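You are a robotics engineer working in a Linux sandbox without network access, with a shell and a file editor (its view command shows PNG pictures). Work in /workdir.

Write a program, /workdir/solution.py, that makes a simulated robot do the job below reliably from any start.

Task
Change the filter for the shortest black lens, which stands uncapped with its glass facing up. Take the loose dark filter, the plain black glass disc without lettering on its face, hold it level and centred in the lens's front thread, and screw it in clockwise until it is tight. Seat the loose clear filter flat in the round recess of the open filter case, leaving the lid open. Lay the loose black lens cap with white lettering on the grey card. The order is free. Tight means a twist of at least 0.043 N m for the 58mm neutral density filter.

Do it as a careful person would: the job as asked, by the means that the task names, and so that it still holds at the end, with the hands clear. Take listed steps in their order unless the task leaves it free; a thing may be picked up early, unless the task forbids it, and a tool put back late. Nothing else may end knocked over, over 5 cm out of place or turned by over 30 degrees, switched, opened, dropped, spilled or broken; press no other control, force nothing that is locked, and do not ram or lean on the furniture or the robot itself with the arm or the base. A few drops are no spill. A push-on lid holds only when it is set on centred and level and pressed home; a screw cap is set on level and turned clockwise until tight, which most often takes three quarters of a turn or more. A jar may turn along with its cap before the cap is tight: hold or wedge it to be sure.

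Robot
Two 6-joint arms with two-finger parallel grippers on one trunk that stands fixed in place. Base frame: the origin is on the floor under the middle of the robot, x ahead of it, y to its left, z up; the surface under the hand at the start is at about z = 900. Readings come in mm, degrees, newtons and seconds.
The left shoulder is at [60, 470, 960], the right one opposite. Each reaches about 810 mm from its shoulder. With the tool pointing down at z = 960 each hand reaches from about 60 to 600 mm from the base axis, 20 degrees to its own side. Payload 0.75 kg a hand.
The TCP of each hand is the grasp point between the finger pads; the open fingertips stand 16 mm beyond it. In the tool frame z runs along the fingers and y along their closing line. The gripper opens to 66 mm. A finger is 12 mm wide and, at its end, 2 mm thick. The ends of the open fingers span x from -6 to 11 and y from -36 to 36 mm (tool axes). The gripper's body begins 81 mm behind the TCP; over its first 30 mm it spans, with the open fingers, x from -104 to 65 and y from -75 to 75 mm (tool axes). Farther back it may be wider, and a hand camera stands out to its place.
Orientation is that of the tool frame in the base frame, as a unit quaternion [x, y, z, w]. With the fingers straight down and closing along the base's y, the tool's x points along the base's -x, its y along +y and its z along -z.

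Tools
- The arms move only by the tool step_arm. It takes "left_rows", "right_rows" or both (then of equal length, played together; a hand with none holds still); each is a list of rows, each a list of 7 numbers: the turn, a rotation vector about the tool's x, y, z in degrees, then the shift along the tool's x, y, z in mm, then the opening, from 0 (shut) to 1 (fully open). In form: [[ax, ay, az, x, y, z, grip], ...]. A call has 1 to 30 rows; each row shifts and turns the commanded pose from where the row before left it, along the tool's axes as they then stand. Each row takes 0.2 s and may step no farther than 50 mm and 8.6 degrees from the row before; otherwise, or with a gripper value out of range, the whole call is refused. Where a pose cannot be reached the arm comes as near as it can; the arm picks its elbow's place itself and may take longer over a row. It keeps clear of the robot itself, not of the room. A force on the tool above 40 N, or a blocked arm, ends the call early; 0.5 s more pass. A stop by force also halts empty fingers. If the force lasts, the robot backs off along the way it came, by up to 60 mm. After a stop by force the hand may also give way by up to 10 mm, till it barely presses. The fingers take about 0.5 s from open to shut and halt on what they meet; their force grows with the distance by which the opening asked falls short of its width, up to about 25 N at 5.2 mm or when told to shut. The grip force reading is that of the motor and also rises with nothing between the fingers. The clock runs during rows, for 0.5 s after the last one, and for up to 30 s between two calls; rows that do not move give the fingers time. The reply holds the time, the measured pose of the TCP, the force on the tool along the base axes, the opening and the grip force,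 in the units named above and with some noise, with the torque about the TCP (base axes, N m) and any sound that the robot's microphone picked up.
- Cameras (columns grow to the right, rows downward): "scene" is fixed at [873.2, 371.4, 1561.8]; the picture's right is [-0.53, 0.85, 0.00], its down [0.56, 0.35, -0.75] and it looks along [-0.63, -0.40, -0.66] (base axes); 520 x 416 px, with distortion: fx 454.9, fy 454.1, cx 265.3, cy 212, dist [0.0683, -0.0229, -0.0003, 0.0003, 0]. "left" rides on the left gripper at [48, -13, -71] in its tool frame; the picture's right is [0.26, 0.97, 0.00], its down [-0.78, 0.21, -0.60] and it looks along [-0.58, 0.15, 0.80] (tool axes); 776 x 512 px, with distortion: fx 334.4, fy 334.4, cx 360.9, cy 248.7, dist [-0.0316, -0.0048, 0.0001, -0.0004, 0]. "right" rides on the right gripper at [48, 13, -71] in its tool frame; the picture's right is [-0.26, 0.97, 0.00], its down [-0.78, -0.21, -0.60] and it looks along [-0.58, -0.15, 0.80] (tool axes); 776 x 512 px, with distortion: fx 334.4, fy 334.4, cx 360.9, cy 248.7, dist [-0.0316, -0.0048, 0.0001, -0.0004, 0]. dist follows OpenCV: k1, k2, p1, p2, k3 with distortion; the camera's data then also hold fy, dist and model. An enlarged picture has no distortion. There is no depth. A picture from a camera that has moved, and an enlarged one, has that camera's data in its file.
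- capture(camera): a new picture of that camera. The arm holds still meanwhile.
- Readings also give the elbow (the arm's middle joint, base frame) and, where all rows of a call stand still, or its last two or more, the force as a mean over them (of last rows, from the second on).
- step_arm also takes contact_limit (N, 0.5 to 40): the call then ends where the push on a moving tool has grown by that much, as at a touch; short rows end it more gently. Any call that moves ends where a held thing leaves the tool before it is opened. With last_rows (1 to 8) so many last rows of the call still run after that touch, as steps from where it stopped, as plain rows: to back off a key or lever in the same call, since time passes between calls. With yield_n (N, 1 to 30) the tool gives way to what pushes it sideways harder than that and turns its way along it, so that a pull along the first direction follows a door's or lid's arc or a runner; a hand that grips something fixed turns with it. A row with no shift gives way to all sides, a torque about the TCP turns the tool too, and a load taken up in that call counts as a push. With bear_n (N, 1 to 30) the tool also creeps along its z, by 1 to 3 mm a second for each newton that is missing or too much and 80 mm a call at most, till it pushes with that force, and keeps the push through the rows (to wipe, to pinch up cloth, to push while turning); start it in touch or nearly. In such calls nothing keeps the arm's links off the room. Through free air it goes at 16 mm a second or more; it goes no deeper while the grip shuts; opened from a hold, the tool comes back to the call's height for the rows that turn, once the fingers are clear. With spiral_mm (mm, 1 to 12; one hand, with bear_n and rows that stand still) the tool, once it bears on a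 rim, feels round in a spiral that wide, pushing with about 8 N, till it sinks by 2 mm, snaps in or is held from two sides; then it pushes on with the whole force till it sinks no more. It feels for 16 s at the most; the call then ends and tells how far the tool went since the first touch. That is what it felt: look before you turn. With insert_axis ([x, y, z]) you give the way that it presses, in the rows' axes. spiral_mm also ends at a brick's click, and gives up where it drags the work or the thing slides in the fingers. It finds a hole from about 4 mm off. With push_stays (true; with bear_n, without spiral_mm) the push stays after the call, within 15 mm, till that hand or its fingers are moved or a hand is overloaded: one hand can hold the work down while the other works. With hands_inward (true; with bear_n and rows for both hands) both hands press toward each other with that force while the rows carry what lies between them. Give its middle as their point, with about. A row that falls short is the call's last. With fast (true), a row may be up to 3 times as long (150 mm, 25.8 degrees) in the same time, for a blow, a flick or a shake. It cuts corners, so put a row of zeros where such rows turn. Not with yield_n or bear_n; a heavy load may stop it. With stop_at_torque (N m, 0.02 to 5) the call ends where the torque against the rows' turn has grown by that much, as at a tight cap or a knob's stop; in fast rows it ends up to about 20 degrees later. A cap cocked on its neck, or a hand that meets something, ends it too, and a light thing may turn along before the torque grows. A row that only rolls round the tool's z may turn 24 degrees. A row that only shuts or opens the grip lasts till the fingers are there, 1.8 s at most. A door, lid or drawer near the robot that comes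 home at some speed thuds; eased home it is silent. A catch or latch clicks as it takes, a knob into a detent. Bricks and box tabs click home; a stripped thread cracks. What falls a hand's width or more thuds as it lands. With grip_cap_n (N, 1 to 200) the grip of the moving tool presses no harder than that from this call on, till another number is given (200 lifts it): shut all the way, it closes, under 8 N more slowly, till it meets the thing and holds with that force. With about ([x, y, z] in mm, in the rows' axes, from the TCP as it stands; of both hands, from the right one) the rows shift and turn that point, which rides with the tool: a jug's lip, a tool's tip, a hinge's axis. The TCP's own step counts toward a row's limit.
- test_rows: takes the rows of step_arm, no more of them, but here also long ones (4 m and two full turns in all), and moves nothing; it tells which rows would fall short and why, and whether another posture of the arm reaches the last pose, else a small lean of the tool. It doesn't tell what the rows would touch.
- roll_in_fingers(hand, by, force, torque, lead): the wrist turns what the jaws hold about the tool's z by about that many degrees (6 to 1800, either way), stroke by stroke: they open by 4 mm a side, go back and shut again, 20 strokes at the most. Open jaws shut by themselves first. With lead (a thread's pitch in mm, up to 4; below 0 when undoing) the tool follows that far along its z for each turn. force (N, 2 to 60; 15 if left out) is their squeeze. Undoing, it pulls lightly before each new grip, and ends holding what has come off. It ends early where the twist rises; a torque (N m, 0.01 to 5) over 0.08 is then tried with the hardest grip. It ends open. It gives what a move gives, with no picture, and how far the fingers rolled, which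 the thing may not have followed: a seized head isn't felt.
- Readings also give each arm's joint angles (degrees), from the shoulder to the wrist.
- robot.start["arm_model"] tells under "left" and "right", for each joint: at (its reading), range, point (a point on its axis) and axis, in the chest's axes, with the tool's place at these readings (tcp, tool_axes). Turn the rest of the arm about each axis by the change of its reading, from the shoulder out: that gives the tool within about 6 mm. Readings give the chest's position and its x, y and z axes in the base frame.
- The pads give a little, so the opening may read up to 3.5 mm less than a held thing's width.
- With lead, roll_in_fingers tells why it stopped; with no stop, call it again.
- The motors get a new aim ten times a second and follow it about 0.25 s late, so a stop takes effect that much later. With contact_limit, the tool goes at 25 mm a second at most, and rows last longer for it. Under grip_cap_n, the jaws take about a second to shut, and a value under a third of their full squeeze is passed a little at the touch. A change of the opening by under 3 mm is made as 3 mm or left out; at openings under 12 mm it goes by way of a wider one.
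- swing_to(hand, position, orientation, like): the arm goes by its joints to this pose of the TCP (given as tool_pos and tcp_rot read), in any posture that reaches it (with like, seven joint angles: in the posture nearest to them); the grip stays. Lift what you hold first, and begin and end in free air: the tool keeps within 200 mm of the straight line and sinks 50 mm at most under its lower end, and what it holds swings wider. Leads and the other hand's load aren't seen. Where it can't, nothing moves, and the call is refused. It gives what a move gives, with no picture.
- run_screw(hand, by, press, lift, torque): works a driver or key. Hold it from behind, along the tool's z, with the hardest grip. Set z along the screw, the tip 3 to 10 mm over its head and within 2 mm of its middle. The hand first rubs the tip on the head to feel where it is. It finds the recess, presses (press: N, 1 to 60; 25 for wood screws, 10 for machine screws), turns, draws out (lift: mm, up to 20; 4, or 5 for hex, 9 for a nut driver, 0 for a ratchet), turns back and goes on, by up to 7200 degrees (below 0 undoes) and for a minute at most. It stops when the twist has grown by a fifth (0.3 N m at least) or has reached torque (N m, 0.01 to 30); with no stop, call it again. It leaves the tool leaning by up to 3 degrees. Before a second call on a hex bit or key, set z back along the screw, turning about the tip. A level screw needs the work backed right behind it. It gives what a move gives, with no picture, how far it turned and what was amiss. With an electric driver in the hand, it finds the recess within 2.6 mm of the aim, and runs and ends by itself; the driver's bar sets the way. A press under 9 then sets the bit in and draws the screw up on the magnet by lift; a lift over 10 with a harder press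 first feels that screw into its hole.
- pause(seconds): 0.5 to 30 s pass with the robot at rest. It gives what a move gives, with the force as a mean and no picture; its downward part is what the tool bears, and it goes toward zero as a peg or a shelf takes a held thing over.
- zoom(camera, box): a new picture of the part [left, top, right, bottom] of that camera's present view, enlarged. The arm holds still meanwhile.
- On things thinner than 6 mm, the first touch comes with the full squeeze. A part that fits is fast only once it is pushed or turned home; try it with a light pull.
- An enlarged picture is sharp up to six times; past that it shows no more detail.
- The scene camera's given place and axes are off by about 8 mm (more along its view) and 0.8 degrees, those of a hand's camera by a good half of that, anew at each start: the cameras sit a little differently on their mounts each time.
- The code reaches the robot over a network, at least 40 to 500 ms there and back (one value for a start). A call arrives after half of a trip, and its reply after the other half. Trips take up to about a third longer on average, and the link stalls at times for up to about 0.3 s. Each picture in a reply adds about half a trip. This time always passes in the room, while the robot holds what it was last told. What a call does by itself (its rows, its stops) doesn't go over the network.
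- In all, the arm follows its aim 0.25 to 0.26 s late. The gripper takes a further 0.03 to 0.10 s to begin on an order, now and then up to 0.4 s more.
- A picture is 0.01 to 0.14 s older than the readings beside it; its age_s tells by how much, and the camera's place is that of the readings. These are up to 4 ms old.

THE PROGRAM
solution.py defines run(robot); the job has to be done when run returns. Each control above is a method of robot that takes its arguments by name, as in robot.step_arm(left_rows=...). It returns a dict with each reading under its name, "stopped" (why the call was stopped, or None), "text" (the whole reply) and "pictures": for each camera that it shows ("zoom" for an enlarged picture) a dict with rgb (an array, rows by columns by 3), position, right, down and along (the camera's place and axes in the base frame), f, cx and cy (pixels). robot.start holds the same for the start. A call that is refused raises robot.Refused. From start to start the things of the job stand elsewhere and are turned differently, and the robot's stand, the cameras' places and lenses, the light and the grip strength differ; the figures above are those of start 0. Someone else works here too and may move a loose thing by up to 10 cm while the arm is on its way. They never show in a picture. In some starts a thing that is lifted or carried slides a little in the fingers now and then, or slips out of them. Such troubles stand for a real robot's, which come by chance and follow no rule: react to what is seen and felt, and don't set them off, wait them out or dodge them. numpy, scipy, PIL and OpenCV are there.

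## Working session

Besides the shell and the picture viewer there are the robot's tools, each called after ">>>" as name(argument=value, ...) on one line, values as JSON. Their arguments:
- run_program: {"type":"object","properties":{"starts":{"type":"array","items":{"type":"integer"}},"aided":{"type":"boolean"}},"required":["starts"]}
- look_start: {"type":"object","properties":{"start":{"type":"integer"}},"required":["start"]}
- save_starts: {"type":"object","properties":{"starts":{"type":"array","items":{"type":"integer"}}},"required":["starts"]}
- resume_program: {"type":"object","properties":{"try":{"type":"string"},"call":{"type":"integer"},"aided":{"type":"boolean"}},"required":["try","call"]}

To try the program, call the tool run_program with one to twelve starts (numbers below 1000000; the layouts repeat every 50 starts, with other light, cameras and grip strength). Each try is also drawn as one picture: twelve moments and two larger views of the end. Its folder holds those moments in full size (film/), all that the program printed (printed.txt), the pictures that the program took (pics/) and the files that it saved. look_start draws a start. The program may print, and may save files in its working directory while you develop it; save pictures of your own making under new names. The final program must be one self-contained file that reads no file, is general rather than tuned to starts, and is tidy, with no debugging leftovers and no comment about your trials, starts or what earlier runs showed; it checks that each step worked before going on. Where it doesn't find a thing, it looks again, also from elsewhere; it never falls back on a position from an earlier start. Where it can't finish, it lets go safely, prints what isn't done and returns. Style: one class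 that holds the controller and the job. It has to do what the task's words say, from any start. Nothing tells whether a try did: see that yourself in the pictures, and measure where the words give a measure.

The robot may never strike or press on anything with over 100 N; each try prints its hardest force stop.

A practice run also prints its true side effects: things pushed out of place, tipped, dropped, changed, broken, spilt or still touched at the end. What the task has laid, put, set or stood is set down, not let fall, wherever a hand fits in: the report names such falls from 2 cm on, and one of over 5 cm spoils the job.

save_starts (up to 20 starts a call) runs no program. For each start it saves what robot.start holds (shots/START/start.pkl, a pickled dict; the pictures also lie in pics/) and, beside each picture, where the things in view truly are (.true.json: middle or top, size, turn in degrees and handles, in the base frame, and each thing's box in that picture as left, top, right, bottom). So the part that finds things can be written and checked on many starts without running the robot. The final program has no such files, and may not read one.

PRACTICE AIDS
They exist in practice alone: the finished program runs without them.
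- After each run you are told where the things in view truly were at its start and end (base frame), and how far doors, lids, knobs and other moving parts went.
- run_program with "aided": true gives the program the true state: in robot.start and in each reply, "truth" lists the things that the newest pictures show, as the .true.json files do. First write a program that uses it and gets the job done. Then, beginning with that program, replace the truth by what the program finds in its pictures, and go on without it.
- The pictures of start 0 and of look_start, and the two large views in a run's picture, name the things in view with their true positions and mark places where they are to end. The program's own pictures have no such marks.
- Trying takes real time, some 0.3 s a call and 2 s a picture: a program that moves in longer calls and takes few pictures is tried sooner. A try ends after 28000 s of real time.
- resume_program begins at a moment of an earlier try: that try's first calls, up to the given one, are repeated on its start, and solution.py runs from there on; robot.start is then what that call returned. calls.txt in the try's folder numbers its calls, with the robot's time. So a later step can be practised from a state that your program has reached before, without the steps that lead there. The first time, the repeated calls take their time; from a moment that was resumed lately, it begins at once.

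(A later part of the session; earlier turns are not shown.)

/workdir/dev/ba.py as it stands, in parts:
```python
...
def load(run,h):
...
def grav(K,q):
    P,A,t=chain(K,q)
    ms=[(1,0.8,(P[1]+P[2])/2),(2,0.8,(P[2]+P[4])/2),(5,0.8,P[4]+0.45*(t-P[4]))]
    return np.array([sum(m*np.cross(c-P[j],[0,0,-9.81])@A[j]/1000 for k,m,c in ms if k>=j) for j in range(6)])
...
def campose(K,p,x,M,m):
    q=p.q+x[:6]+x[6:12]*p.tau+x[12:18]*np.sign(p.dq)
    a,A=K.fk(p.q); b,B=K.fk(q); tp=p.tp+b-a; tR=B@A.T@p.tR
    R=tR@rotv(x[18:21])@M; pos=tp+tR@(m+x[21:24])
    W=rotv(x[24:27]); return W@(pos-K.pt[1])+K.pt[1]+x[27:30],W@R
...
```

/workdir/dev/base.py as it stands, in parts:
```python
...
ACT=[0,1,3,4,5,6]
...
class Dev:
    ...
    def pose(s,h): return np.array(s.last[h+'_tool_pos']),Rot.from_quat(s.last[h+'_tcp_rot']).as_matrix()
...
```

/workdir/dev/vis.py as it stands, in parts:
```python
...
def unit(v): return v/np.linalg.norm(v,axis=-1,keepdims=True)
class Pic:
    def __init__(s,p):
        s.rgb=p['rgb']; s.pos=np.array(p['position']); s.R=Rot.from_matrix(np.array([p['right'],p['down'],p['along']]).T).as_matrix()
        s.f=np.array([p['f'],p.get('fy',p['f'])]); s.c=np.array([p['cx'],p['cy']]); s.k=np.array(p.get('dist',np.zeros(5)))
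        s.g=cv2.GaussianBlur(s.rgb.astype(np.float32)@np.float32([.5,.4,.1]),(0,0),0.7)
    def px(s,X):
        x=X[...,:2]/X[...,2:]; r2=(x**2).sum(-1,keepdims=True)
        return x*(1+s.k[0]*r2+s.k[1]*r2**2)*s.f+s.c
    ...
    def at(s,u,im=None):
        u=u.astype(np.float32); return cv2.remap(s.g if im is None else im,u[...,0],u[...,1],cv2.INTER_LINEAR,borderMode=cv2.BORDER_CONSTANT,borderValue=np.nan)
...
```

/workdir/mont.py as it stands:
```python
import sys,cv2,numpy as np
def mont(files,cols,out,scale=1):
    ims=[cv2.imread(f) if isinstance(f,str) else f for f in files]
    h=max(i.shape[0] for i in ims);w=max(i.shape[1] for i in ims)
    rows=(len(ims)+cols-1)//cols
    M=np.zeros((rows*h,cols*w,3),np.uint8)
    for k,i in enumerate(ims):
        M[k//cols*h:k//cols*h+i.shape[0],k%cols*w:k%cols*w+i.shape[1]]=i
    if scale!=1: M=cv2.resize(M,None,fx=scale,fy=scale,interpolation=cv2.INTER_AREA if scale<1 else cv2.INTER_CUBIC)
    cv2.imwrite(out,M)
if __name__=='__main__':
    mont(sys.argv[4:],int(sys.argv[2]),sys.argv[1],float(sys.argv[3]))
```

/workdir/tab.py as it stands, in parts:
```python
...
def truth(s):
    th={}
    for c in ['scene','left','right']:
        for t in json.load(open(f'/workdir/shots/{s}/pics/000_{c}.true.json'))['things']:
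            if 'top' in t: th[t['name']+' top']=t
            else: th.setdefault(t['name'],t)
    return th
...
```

View /workdir/v/a.png

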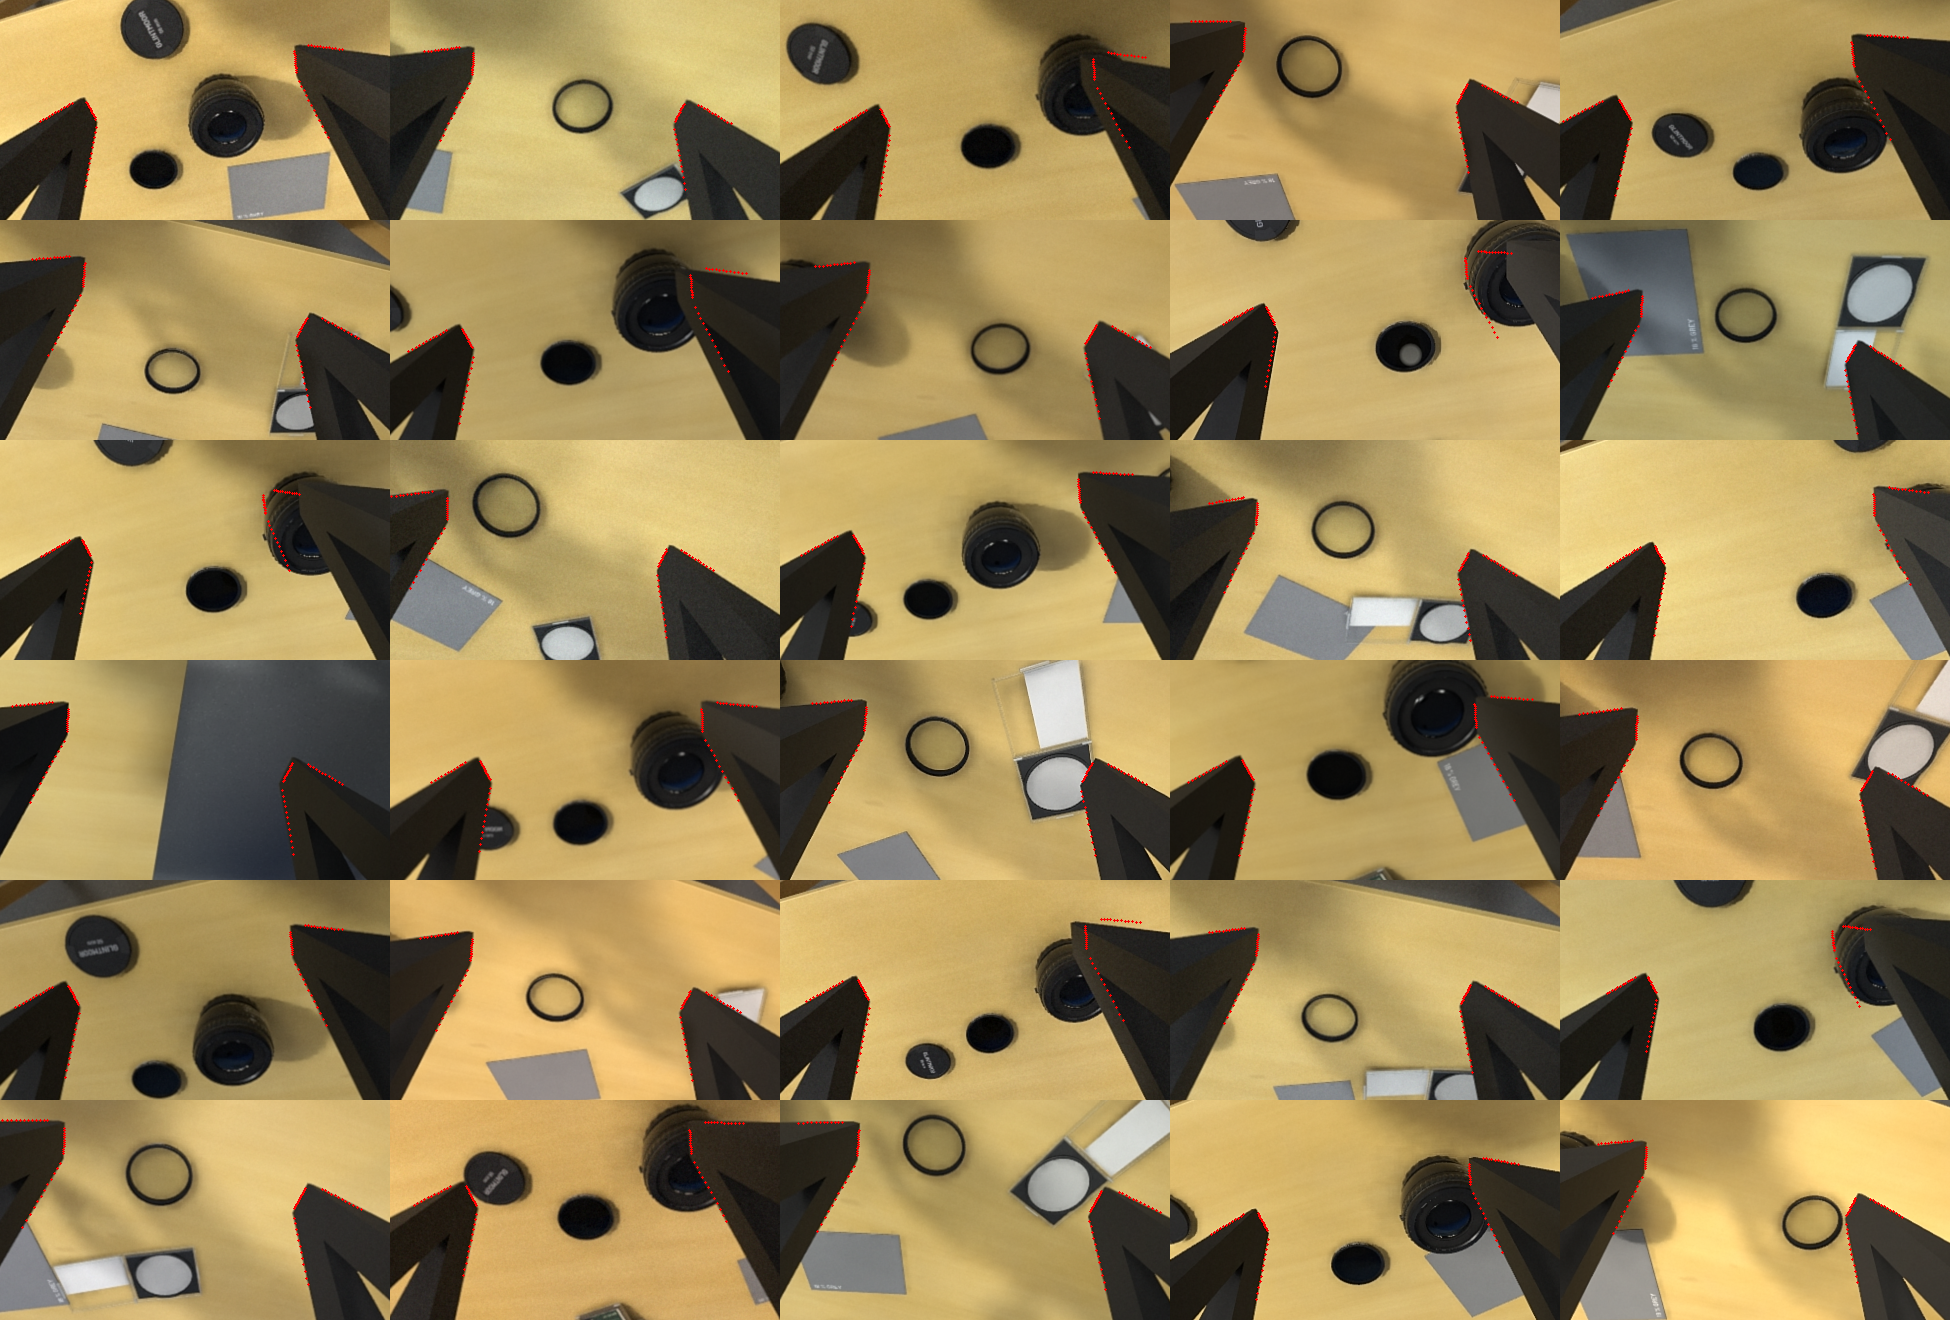

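```bash
cd /workdir/dev; cat > a4.py <<'E'
from ba import *
from mont import mont
def zooms(run,ref):
    log=pickle.load(open(f'/workdir/runs/{run}/log.pkl','rb')); out=[]; last={}
    for name,r,cmd in log:
        last.update(r)
        if name=='cap': h=list(r['pictures'])[0]
        if name=='zoom':
            K,_,M,m,y,O=pickle.load(open(f'ba_{ref}_{h}.pkl','rb'))
            p=Pic(r['pictures']['zoom']); p.tR=p.R@M.T; p.tp=p.pos-p.tR@m; p.q=np.array(last[h+'_joint angles'])[ACT]; p.tau=grav(K,p.q); p.dq=np.zeros(6)
            p.tpos,p.tRc=campose(K,p,y,M,m); p.O=O; out.append(p)
    return out
if __name__=='__main__':
  Zs=zooms('007_start0','008_start0'); ims=[]
  def side(p,c,x0,x1,z0,z1,s):
    c=np.r_[c,900]; u=unit(np.cross(c-p.tpos,Z)); X,H=np.meshgrid(np.arange(x0,x1,1/s),np.arange(z1,z0,-1/s))
    P=c+X[...,None]*u+H[...,None]*Z; im=p.at(p.px((P-p.tpos)@p.tRc),p.rgb.astype(np.float32))[...,::-1]
    im=np.ascontiguousarray((255*(np.nan_to_num(im)/255)**.55).astype(np.uint8))
    for x in range(int(np.ceil(x0/5))*5,x1,5):
        for z in range(int(np.ceil(z0/5))*5,z1,5): cv2.drawMarker(im,(int((x-x0)*s),int((z1-z)*s)),(0,0,255) if x%10==0 and z%10==0 else (0,255,0),cv2.MARKER_CROSS,5)
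    return im
  a=side(Zs[1],[380,-120],-45,45,-5,70,14); b=side(Zs[0],[450,-220],-45,45,-10,17,14); c=side(Zs[3],Zs[3].O['cap'],-45,45,-10,18,14)
  cv2.imwrite('/workdir/v/a.png',np.vstack([a,b,c]))
E
python3 a4.py
```

```text
(no output)
```

View /workdir/v/a.png

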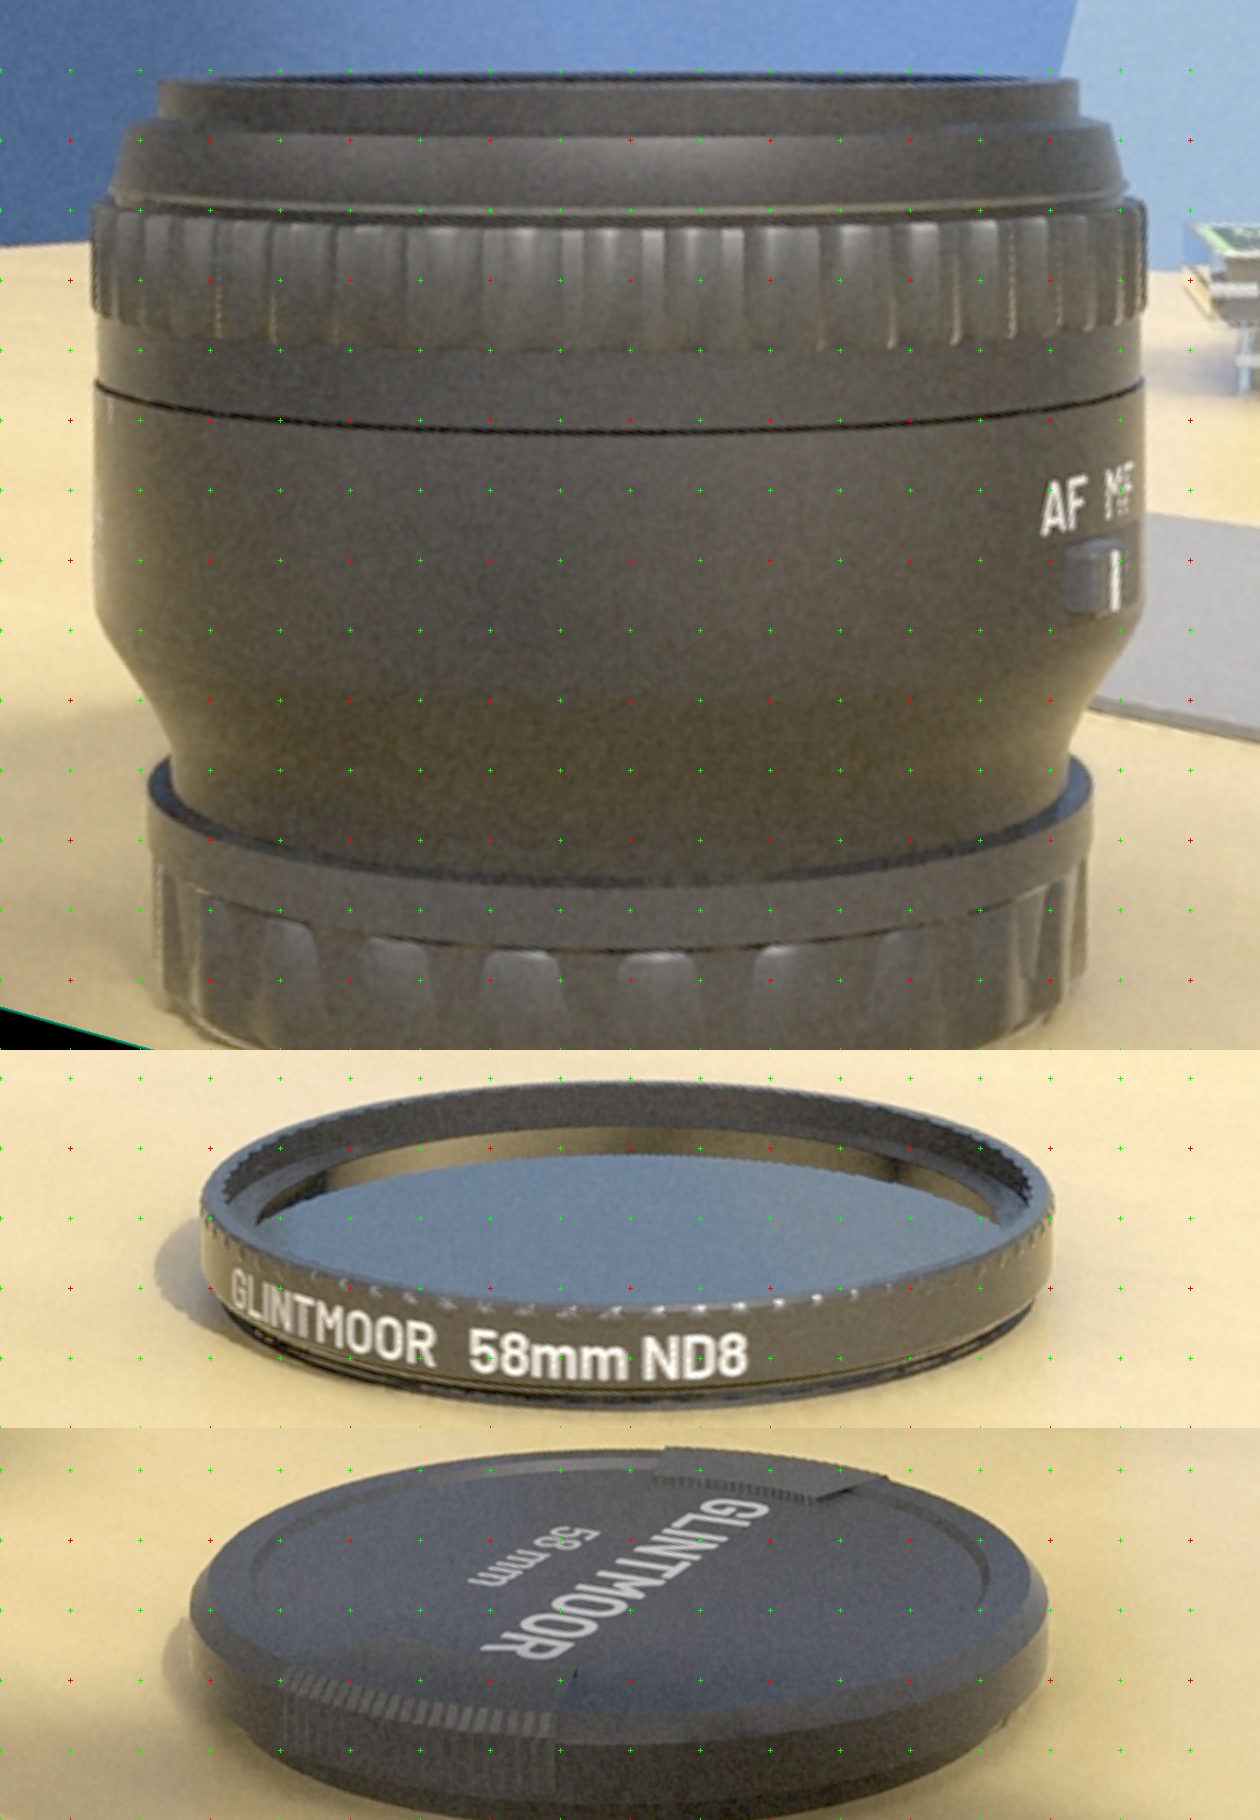

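```bash
cd /workdir/dev; cat > p1.py <<'E'
"""Change a lens filter with two soft arms.

Each arm first calibrates itself against the things on the table, since its readings are some
degrees off. From then on it measures every part close up, beside its own fingertips, just before
it acts on it, and looks again afterwards. Lengths are in mm and angles in degrees.
"""
from types import SimpleNamespace

import cv2
import numpy as np
from scipy.optimize import least_squares
from scipy.spatial.transform import Rotation

TABLE = 900.0
UP = np.array([0.0, 0.0, 1.0])
JOINTS = [0, 1, 3, 4, 5, 6]                  # the readings list one joint that doesn't move
SIDE = {"left": 1, "right": -1}
ZONE = np.array([[225.0, -520.0], [720.0, 560.0]])      # the part of the table that is searched
TIP = 15.6                                   # from the TCP to the fingertips


# ---------------------------------------------------------------------------------------- geometry

def unit(v):
    return v / np.linalg.norm(v, axis=-1, keepdims=True)


def turn(vector):
    """Rotation matrix of a rotation vector."""
    return Rotation.from_rotvec(np.asarray(vector, float), degrees=True).as_matrix()


def turned(matrix):
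    """Rotation vector of a rotation matrix."""
    return Rotation.from_matrix(matrix).as_rotvec(degrees=True)


def heading(yaw):
    return np.array([np.cos(np.radians(yaw)), np.sin(np.radians(yaw)), 0.0])


def attitude(yaw, lean=0.0):
    """Tool axes with the fingers down, leaning about their closing line toward the heading yaw."""
    return turn([0, 0, yaw]) @ turn([0, -lean, 0]) @ np.diag([-1.0, 1.0, -1.0])


def on_table(xy, height=0.0):
    return np.array([xy[0], xy[1], TABLE + height])


def solid(profile, half=(0.0, 0.0), hollow=False):
    """A stack of (radius, height) rings, or of rectangles if half their sides are given."""
    profile = np.array(profile, float)
    rings = [profile[:1]] + [np.linspace(a, b, int(abs(b[1] - a[1]) / 2.6) + 2)[1:]
                             for a, b in zip(profile, profile[1:])]
    return SimpleNamespace(rings=np.vstack(rings), half=np.array(half), hollow=hollow,
                           radius=profile[:, 0].max() + np.hypot(*half), height=profile[:, 1].max())


FILTER = solid([(29.0, 0.0), (30.2, 2.0), (30.2, 6.5), (30.0, 6.9)])
SHAPES = {
    "clear": FILTER,
    "dark": FILTER,
    "cap": solid([(28.5, 0.0), (30.2, 3.0), (30.2, 6.6), (29.0, 8.0)]),
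    "lens": solid([(33.0, 0.0), (33.4, 14.0), (37.0, 25.0), (37.0, 54.3), (34.7, 60.0), (32.5, 63.0)]),
    "case": solid([(31.0, 3.0), (31.0, 6.5)], hollow=True),
    "card": solid([(0.0, 0.0), (0.0, 1.8)], half=(65.0, 50.0)),
}
# The three straight edges that outline the end of the open finger on the tool's +y side.
FINGER_EDGES = np.array([[[0.04, 33.0, 15.60], [6.82, 33.0, 15.54]],
                         [[-2.12, 33.19, 13.61], [-9.20, 35.13, -6.39]],
                         [[8.68, 36.57, 13.53], [11.10, 41.71, 1.53]]])


# ---------------------------------------------------------------------------------------- pictures

def picture(raw):
    """A picture with its camera's data, its light (linear) and how yellow each pixel is."""
    rgb = cv2.GaussianBlur(raw["rgb"].astype(np.float32), (0, 0), 0.6)
    axes = np.array([raw["right"], raw["down"], raw["along"]]).T
    return SimpleNamespace(
        eye=np.array(raw["position"], float), axes=Rotation.from_matrix(axes).as_matrix(),
        f=np.array([raw["f"], raw.get("fy", raw["f"])]), c=np.array([raw["cx"], raw["cy"]]),
        k=np.array(raw.get("dist", [0.0, 0.0])), size=np.array(rgb.shape[1::-1]),
        grey=rgb @ np.float32([0.5, 0.4, 0.1]),
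        yellow=(rgb[..., 0] - rgb[..., 2]) / (rgb[..., 0] + rgb[..., 2] + 30))


def pixels(pic, points):
    """Pixels of points given in the camera's frame."""
    x = np.clip(points[..., :2] / np.maximum(points[..., 2:], 1.0), -1.6, 1.6)
    r2 = (x ** 2).sum(-1, keepdims=True)
    return x * (1 + pic.k[0] * r2 + pic.k[1] * r2 ** 2) * pic.f + pic.c


def rays(pic, uv):
    """Rays through pixels, in the camera's frame."""
    x = bent = (uv - pic.c) / pic.f
    for _ in range(6):
        r2 = (x ** 2).sum(-1, keepdims=True)
        x = bent / (1 + pic.k[0] * r2 + pic.k[1] * r2 ** 2)
    return np.concatenate([x, np.ones_like(x[..., :1])], -1)


def sample(image, uv):
    """Values at a two-dimensional array of pixels; NaN outside the image."""
    uv = uv.astype(np.float32)
    return cv2.remap(image, uv[..., 0], uv[..., 1], cv2.INTER_LINEAR, borderValue=np.nan)


def edge_marks(pic, points, along, outward):
    """Pixel, direction and outward normal of edge points given in the camera's frame."""
    uv = pixels(pic, points)
    tangent = unit(pixels(pic, points + 0.1 * along) - uv + 1e-9)
    normal = tangent[:, ::-1] * [1, -1]
    flip = np.sign(((pixels(pic, points + 0.1 * outward) - uv) * normal).sum(1))
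    return uv, tangent, normal * flip[:, None]


def find_edges(image, marks, reach, sign=1):
    """The strongest step from dark to light (sign 1) within reach pixels of each mark."""
    uv, tangent, normal = marks
    reach = round(reach)
    steps = np.arange(-reach - 4, reach + 4.1, 0.5)
    line = uv[:, None] + normal[:, None] * steps[:, None]
    values = np.mean([sample(image, line + k * tangent[:, None]) for k in (-1.2, 0, 1.2)], 0)
    log = np.log(values + 25)
    rise = np.nan_to_num(sign * (log[:, 8:] - log[:, :-8]))[:, 4:-4]
    best = rise.argmax(1) + 8
    light = np.take_along_axis(values, best[:, None] + np.arange(-6, 9)[::sign] * sign * 0 + np.arange(-7, 8)[::sign], 1) ** GAMMA
    low = np.minimum.accumulate(light[:, ::-1], 1)[:, ::-1]
    share = (low - low[:, :1]) / (low[:, -1:] - low[:, :1] + 1e-6)
    place = steps[best] + sign * (3.75 - 0.5 * share.sum(1))
    return uv + normal * place[:, None], (rise.max(1) > 0.3) & np.isfinite(place)


GAMMA = 1.6


def miss(shape, centre, axes, directions):
    """By how much rays from the camera pass outside the outline of a shape."""
    eye, d = -centre @ axes, directions @ axes
    xy = eye[:2] + ((shape.rings[:, 1] - eye[2]) / d[:, 2:])[..., None] * d[:, None, :2]
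    over = np.abs(xy) - shape.half
    out = np.hypot(*np.maximum(over, 0).T).T + np.minimum(over.max(-1), 0) - shape.rings[:, 0]
    return out.max(1) if shape.hollow else out.min(1)


def outline(pic, shape, centre, axes, count=96):
    """Marks along the outline of a shape that stands at centre, in the camera's frame."""
    angle = (np.arange(count) + 0.5) * 2 * np.pi / count
    out = np.stack([np.cos(angle), np.sin(angle), 0 * angle], 1)
    base = 0 * out
    if shape.half.any():
        base = out / np.abs(out).max(1, keepdims=True)
        out = np.trunc(base * 1.000001)
        base = base * np.append(shape.half, 0)
    rings = base[:, None] + out[:, None] * shape.rings[:, :1] + UP * shape.rings[:, 1:]
    rings = centre + rings @ axes.T
    outermost = np.abs(miss(shape, centre, axes, rings.reshape(-1, 3))).reshape(count, -1).argmin(1)
    return edge_marks(pic, rings[np.arange(count), outermost], np.cross(UP, out) @ axes.T, out @ axes.T)


def fit_outline(pic, shape, centre, axes, slack, tilt=4.0):
    """Fit a shape, guessed to within slack mm and tilt degrees, to its outline in a picture.

    Returns its pose in the camera's frame, the share of the outline that was seen, and the
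    covariance of the position and the tilt.
    """
    image = np.maximum(300 * pic.yellow + 15, 0) if shape.half.any() else pic.grey
    scale = np.linalg.norm(centre) / pic.f[0]
    reach, x = max(slack / scale, 3.0), np.zeros(6)
    stiff = np.array([0.01, 0.01, 0.01, 1 / tilt, 1 / tilt, 0.1])
    for reach in np.append(np.geomspace(reach, 3.0, int(np.log(reach / 3) / 0.7 + 1.5)), 3.0):
        uv, found = find_edges(image, outline(pic, shape, centre + x[:3], axes @ turn(x[3:])),
                               reach, -1 if shape.hollow else 1)
        if found.sum() < 20:
            return None
        seen, noise = rays(pic, uv[found]), max(0.25 * reach * scale, 0.12)

        def misses(y):
            return miss(shape, centre + y[:3], axes @ turn(y[3:]), seen) / noise

        fit = least_squares(lambda y: np.append(soften(misses(y)), 2 * stiff * y), x,
                            method="lm", max_nfev=60, xtol=1e-4, ftol=1e-4)
        x = fit.x
    good = np.abs(misses(x)) < 1.6
    rows = fit.jac[:-6][good]
    cover = np.linalg.inv(rows.T @ rows * 0.6 + np.diag([0.01, 0.01, 0.01, 0.003, 0.003, 0.01]))[:5, :5]
    centre = centre + x[:3]
    cover[:3, :3] += np.outer(centre, centre) * (0.002 + 0.4 * scale / shape.radius) ** 2
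    return SimpleNamespace(centre=centre, axes=axes @ turn(x[3:]), share=good.sum() / len(found), cover=cover)


def soften(residuals):
    """Residuals whose squares add up to the Cauchy loss, so that stray ones count little."""
    return np.sign(residuals) * np.sqrt(np.log1p(residuals ** 2))


def propose(pic, eye, axes, far):
    """Rough places (shape's name, xy, yaw) of what looks like a thing of the job from this pose."""
    cell = 2.0
    low, high = np.maximum(ZONE[0] - 70, eye[:2] - far), np.minimum(ZONE[1] + 70, eye[:2] + far)
    grid = np.stack(np.meshgrid(*[np.arange(a, b, cell) for a, b in zip(low, high)]), -1)
    uv = pixels(pic, (np.dstack([grid, np.full(grid.shape[:2], TABLE)]) - eye) @ axes)
    log, yellow = np.log(sample(pic.grey, uv) + 25), sample(pic.yellow, uv)
    darkest = cv2.erode(np.nan_to_num(log, nan=9.0), cv2.getStructuringElement(cv2.MORPH_ELLIPSE, (5, 5)))
    log = np.nan_to_num(log)
    spots = grid[::2, ::2]
    usable = (log[::2, ::2] > 0) & ((spots > ZONE[0]) & (spots < ZONE[1])).all(-1)
    usable &= np.linalg.norm(spots - eye[:2], axis=-1) < far - 60
    if not usable.any():
        return []
    ways = np.array([heading(a)[:2] for a in range(0, 360, 15)])
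    proposals = []

    def peaks(name, score, least, yaw=None):
        score = score * usable
        for _ in range(4):
            i = np.unravel_index(score.argmax(), score.shape)
            if score[i] < least:
                break
            proposals.append((name, spots[i], 0.0 if yaw is None else yaw[i]))
            score = score * (np.linalg.norm(spots - spots[i], axis=-1) > 40)

    def step(light, dark):
        return np.clip(sample(log, (light - low) / cell) - sample(darkest, (dark - low) / cell), 0, 0.7) / 0.7

    for name, rings in (("dark", [(30, 4)]), ("lens", [(33, 0), (37, 25), (37, 54), (33, 63)]), ("case", [(31, 4)])):
        radius, height = np.array(rings, float).T
        grow = (eye[2] - TABLE) / (eye[2] - TABLE - height)
        offset = spots[usable] - eye[:2]
        ring = ((offset @ ways.T)[..., None] * grow + radius * grow).argmax(-1)
        rim = eye[:2] + grow[ring, None] * (offset[:, None] + radius[ring, None] * ways)
        inside = np.clip(sample(log, (rim - 7 * ways - low) / cell) - sample(log, (rim + 1.5 * ways - low) / cell), 0, 1)
        if name == "case":
            votes = np.minimum(step(rim - 7 * ways, rim + 2 * ways), step(rim - 18 * ways, rim + 2 * ways))
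        else:
            votes = step(rim + 6 * ways, rim - 2 * ways)
        score = np.zeros(usable.shape, np.float32)
        score[usable] = np.nan_to_num(votes).mean(1)
        peaks(name, cv2.blur(score, (3, 3)) * 0.5 + score * 0.5, 0.6)

    wood = np.nan_to_num(yellow) > 0.5 * np.nanpercentile(yellow, 85)
    plain = ~wood & (log > np.percentile(log[wood], 50) - 0.85) if wood.any() else wood
    box = np.stack(np.meshgrid(*[np.arange(-100.0, 101, 2 * cell)] * 2), -1)
    scores = []
    for yaw in range(0, 180, 15):
        out = (np.abs(box @ turn([0, 0, yaw])[:2, :2]) - SHAPES["card"].half).max(-1)
        shares = [cv2.filter2D(mask[::2, ::2].astype(np.float32), -1, part / part.sum(), borderType=cv2.BORDER_CONSTANT)
                  for mask, part in ((plain, (out < -3) & (out > -20)), (wood, (out > 3) & (out < 15)))]
        scores.append(shares[0] * shares[1])
    peaks("card", np.max(scores, 0), 0.4, 15.0 * np.argmax(scores, 0))
    return proposals


def face_of(pic, fit):
    """Which of the three discs this is, by its face; None if it is none of them or can't be told."""
    xy = np.stack(np.meshgrid(*[np.arange(-38.0, 38.1, 0.5)] * 2), -1)
    uv = pixels(pic, fit.centre + np.dstack([xy, np.full(xy.shape[:2], 6.0)]) @ fit.axes.T)
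    grey, yellow, radius = sample(pic.grey, uv), sample(pic.yellow, uv), np.linalg.norm(xy, axis=-1)
    inside, around = radius < 20, (radius > 35) & np.isfinite(grey)
    if np.isnan(grey[inside]).any():
        return None
    ground = np.percentile(grey[around], 70)
    if np.percentile(grey[inside], 25) > 0.55 * ground:
        return "clear" if np.median(yellow[inside]) > 0.6 * np.median(yellow[around]) else None
    grey = cv2.GaussianBlur(np.nan_to_num(grey), (0, 0), 1.2)
    strokes = cv2.morphologyEx(grey, cv2.MORPH_TOPHAT, np.ones((19, 19))) / ground
    strokes = cv2.blur(strokes, (7, 7))
    run = np.arange(-15.0, 15.1)[:, None]
    lines = np.array([run * heading(a)[:2] + side * heading(a + 90)[:2] for a in range(0, 180, 6) for side in range(-4, 5, 2)])
    lettering = np.percentile(sample(strokes, 2 * lines + 76), 20, axis=1).max()
    fit.lettering = lettering
    return "cap" if lettering > 0.06 else "dark" if lettering < 0.04 else None


def detect(pic, eye, axes, far, doubt):
    """The things of the job in a picture taken from a pose that is known to doubt degrees."""
    found = {}
    for name, xy, yaw in propose(pic, eye, axes, far):
        centre = (on_table(xy) - eye) @ axes
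        fit = fit_outline(pic, SHAPES[name], centre, axes.T @ turn([0, 0, yaw]), 14 if name == "card" else 8, doubt + 1)
        if fit is None or fit.share < (0.6 if name == "card" else 0.68):
            continue
        distance = np.linalg.norm(centre)
        fit.height = (eye + axes @ fit.centre)[2] - TABLE
        if abs(fit.height) > 6 + distance * (0.03 + 0.02 * doubt):
            continue
        if name == "dark":
            name = face_of(pic, fit)
        if name and (name not in found or fit.share > found[name].share):
            found[name] = fit
    return found


def fit_fingers(pic, eye, axes, slack):
    """Edges of the open fingertips, as pairs (edge's ends in the tool frame, rays), or None.

    The camera is guessed to sit at eye with these axes in the tool frame, to within slack mm.
    """
    edges = np.vstack([FINGER_EDGES, FINGER_EDGES * [1, -1, 1]])
    ends = np.repeat(edges, 12, 0)
    along = ends[:, 1] - ends[:, 0]
    points = ends[:, 0] + along * np.tile(np.linspace(0, 1, 12), 6)[:, None]
    outward = points - np.array([1.0, 0.0, 8.0]) - [0, 34, 0] * np.sign(points)

    def marks(x):
        at, to = eye + x[:3], turn(x[3:]) @ axes
        return edge_marks(pic, (points - at) @ to, unit(along) @ to, unit(outward) @ to)

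    def misses(x):
        planes = unit(np.cross(ends[found, 0] - eye - x[:3], along[found]))
        return (seen @ (turn(x[3:]) @ axes).T * planes).sum(1) * pic.f[0]

    x = np.zeros(6)
    uv, tangent, normal = marks(x)
    span = np.arange(-1, 1.001, 0.02) * slack * pic.f[0] / 100
    shifts = np.stack(np.meshgrid(span, span), -1).reshape(-1, 1, 2)
    log = np.log(pic.grey + 25)
    votes = np.clip(np.nan_to_num(sample(log, uv + shifts + 5 * normal) - sample(log, uv + shifts - 5 * normal)), -0.7, 0.7)
    uv = uv + np.repeat([shifts[half.mean(1).argmax(), 0] for half in np.hsplit(votes, 2)], 36, 0)
    for reach in (12, 6, 3):
        uv, found = find_edges(pic.grey, (uv, tangent, normal), reach)
        if found.sum() < 66:
            return None
        seen = unit(rays(pic, uv[found]))
        x = least_squares(lambda y: np.append(soften(misses(y) * 4 / reach), y[3:]), x, method="lm").x
        uv, tangent, normal = marks(x)
    good = np.abs(misses(x)) < 1.2
    return (ends[found][good], seen[good], x, np.median(np.abs(misses(x)))) if good.sum() >= 62 else None
E
sed -i 's/best\[:, None\] + np.arange(-6, 9)\[::sign\] \* sign \* 0 + np.arange(-7, 8)\[::sign\]/best[:, None] + sign * np.arange(-7, 8)/' p1.py
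cat > t1.py <<'E'
import sys,pickle,time,warnings; warnings.simplefilter('ignore')
sys.path.insert(0,'/workdir'); from tab import truth
from p1 import *
np.set_printoptions(suppress=True,linewidth=200)
NM={'dark':'58mm neutral density filter','clear':'58mm UV filter','cap':'standard prime front cap','case':'58mm UV filter case','lens':'standard prime lens','card':'plastic grey card'}
from collections import Counter
cnt=Counter(); t=time.time(); let={'cap':[],'dark':[]}
for s in range(int(sys.argv[2]),int(sys.argv[3])):
    T=truth(s); st=pickle.load(open(f'/workdir/shots/{s}/start.pkl','rb')); line=''
    for c in sys.argv[1].split(','):
        pic=picture(st['pictures'][c]); F=detect(pic,pic.eye,pic.axes,1500 if c=='scene' else 420,1 if c=='scene' else 4); line+=' |'
        for n,f in sorted(F.items()):
            w=pic.axes@f.centre; p=pic.eye+w*(TABLE-pic.eye[2])/w[2]
            e=np.linalg.norm(p[:2]-T[NM[n]]['centre'][:2]) if NM[n] in T else -1
            cnt[c,n]+=1; line+=' %s%s %d %.2f'%('!!' if e>55 else '',n,e,f.share)
            if n in let: let[n].append(f.lettering)
    print(s,line)
print(sorted(cnt.items()),time.time()-t); print({k:np.sort(v).round(3) for k,v in let.items()})
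E
OMP_NUM_THREADS=1 python3 t1.py left,right 0 30
```

```text
0  | case 36 1.00 clear 26 1.00 | cap 22 0.81 card 27 1.00 dark 31 0.91 lens 24 0.91
1  | card 11 1.00 clear 5 1.00 | cap 29 0.93 clear 14 1.00 dark 19 0.93 lens 13 0.72
2  | card 19 1.00 clear 13 1.00 | cap 27 0.96 dark 35 0.89 lens 27 0.88
3  | card 18 1.00 clear 10 1.00 | cap 5 0.92 clear 14 1.00 dark 12 0.90 lens 10 0.76
4  | card 6 0.85 case 19 1.00 clear 12 1.00 | cap 27 0.86 dark 28 0.93
5  | card 26 1.00 case 29 1.00 clear 23 1.00 | cap 7 0.90 clear 14 1.00 dark 12 0.95
6  | card 13 0.93 case 16 0.84 clear 8 1.00 | dark 19 0.93 lens 14 0.92
7  | | cap 13 0.98 !!case 89 0.91 clear 22 0.70 dark 17 0.96
8  | card 21 1.00 case 34 0.83 clear 25 1.00 | dark 18 0.96 lens 14 0.81
9  | case 7 0.83 clear 7 1.00 | cap 17 0.92 clear 15 1.00 dark 18 0.92 lens 15 0.76
10  | card 38 1.00 clear 23 1.00 | cap 11 0.88 dark 1 0.89 lens 5 0.95
11  | card 47 1.00 case 43 0.73 clear 34 1.00 | cap 17 1.00 clear 22 0.80 dark 16 1.00
12  | case 5 1.00 clear 4 1.00 | cap 13 0.89 clear 13 0.99 dark 15 0.95
13  | card 28 0.84 case 9 1.00 clear 13 1.00 lens 36 0.85 | cap 43 0.88 dark 43 0.94
14  | clear 23 1.00 | cap 14 1.00 clear 21 0.99 dark 3 0.93 lens 6 0.82
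15  | card 10 1.00 clear 10 1.00 | cap 4 1.00 dark 4 0.91 lens 3 0.93
16  | card 11 1.00 case 14 0.84 clear 8 1.00 | cap 15 0.91 dark 19 0.90 lens 11 0.84
17  | card 12 0.71 case 11 1.00 clear 8 1.00 | cap 6 0.86 clear 12 1.00 dark 5 0.92
18  | card 13 1.00 case 17 1.00 clear 10 1.00 | cap 6 0.91 dark 20 1.00 lens 20 0.97
19  | card 23 1.00 clear 15 1.00 | cap 16 0.72 clear 45 1.00 dark 21 0.91
20  | card 34 1.00 !!case 209 1.00 clear 19 1.00 | clear 26 0.76 dark 4 0.90 lens 5 0.93
21  | clear 6 1.00 | cap 24 0.77 clear 39 1.00 dark 28 0.92 lens 26 0.76
22  | case 13 1.00 clear 5 1.00 | cap 11 0.95 clear 24 1.00 dark 18 0.99
23  | card 11 1.00 clear 9 1.00 | cap 5 0.93 !!case 166 1.00 clear 7 0.83 dark 11 0.94 lens 7 0.77
24  | card 16 0.75 clear 9 1.00 lens 4 0.86 | cap 17 0.76 clear 10 0.69 dark 16 0.97
25  | clear 23 1.00 | cap 19 0.89 card 48 1.00 dark 36 0.91 lens 28 0.95
26  | card 13 1.00 case 5 0.85 clear 4 1.00 | dark 11 0.95
27  | card 22 1.00 clear 10 1.00 | cap 7 0.94 !!case 203 1.00 clear 16 1.00 dark 12 0.94 lens 10 0.74
28  | clear 2 0.70 | cap 15 0.91 clear 24 0.96 dark 10 0.94
29  | card 12 1.00 clear 6 1.00 | cap 13 1.00 clear 12 1.00 dark 13 0.95
[(('left', 'card'), 21), (('left', 'case'), 15), (('left', 'clear'), 29), (('left', 'lens'), 2), (('right', 'cap'), 26), (('right', 'card'), 2), (('right', 'case'), 3), (('right', 'clear'), 18), (('right', 'dark'), 30), (('right', 'lens'), 17)] 15.142542600631714
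{'cap': array([0.182, 0.214, 0.215, 0.218, 0.221, 0.222, 0.226, 0.228, 0.235, 0.249, 0.25 , 0.256, 0.257, 0.257, 0.258, 0.262, 0.268, 0.269, 0.27 , 0.271, 0.271, 0.274, 0.276, 0.277, 0.277, 0.283],
      dtype=float32), 'dark': array([0.001, 0.002, 0.002, 0.002, 0.002, 0.002, 0.002, 0.003, 0.004, 0.004, 0.004, 0.004, 0.004, 0.004, 0.004, 0.005, 0.006, 0.006, 0.006, 0.006, 0.007, 0.007, 0.007, 0.007, 0.007, 0.008, 0.008,
       0.008, 0.008, 0.008], dtype=float32)}
```

```bash
cd /workdir; ls; ls dev runs
```

```text
dev
gam.py
mont.py
pics
runs
shots
solution.py
start0
tab.py
v
dev:
a1.py
a2.py
a3.py
a4.py
ba.py
ba_008_start0_left.pkl
ba_008_start0_right.pkl
ba_008_start2_left.pkl
ba_008_start2_right.pkl
ba_008_start39_left.pkl
ba_008_start39_right.pkl
ba_008_start5_left.pkl
ba_008_start5_right.pkl
base.py
e1.py
e2.py
e3.py
fing.py
o1.txt
o2.txt
p1.py
t1.py
vis.py

runs:
004_start0
005_start0
006_start0
007_start0
008_start0
008_start2
008_start39
008_start5
```

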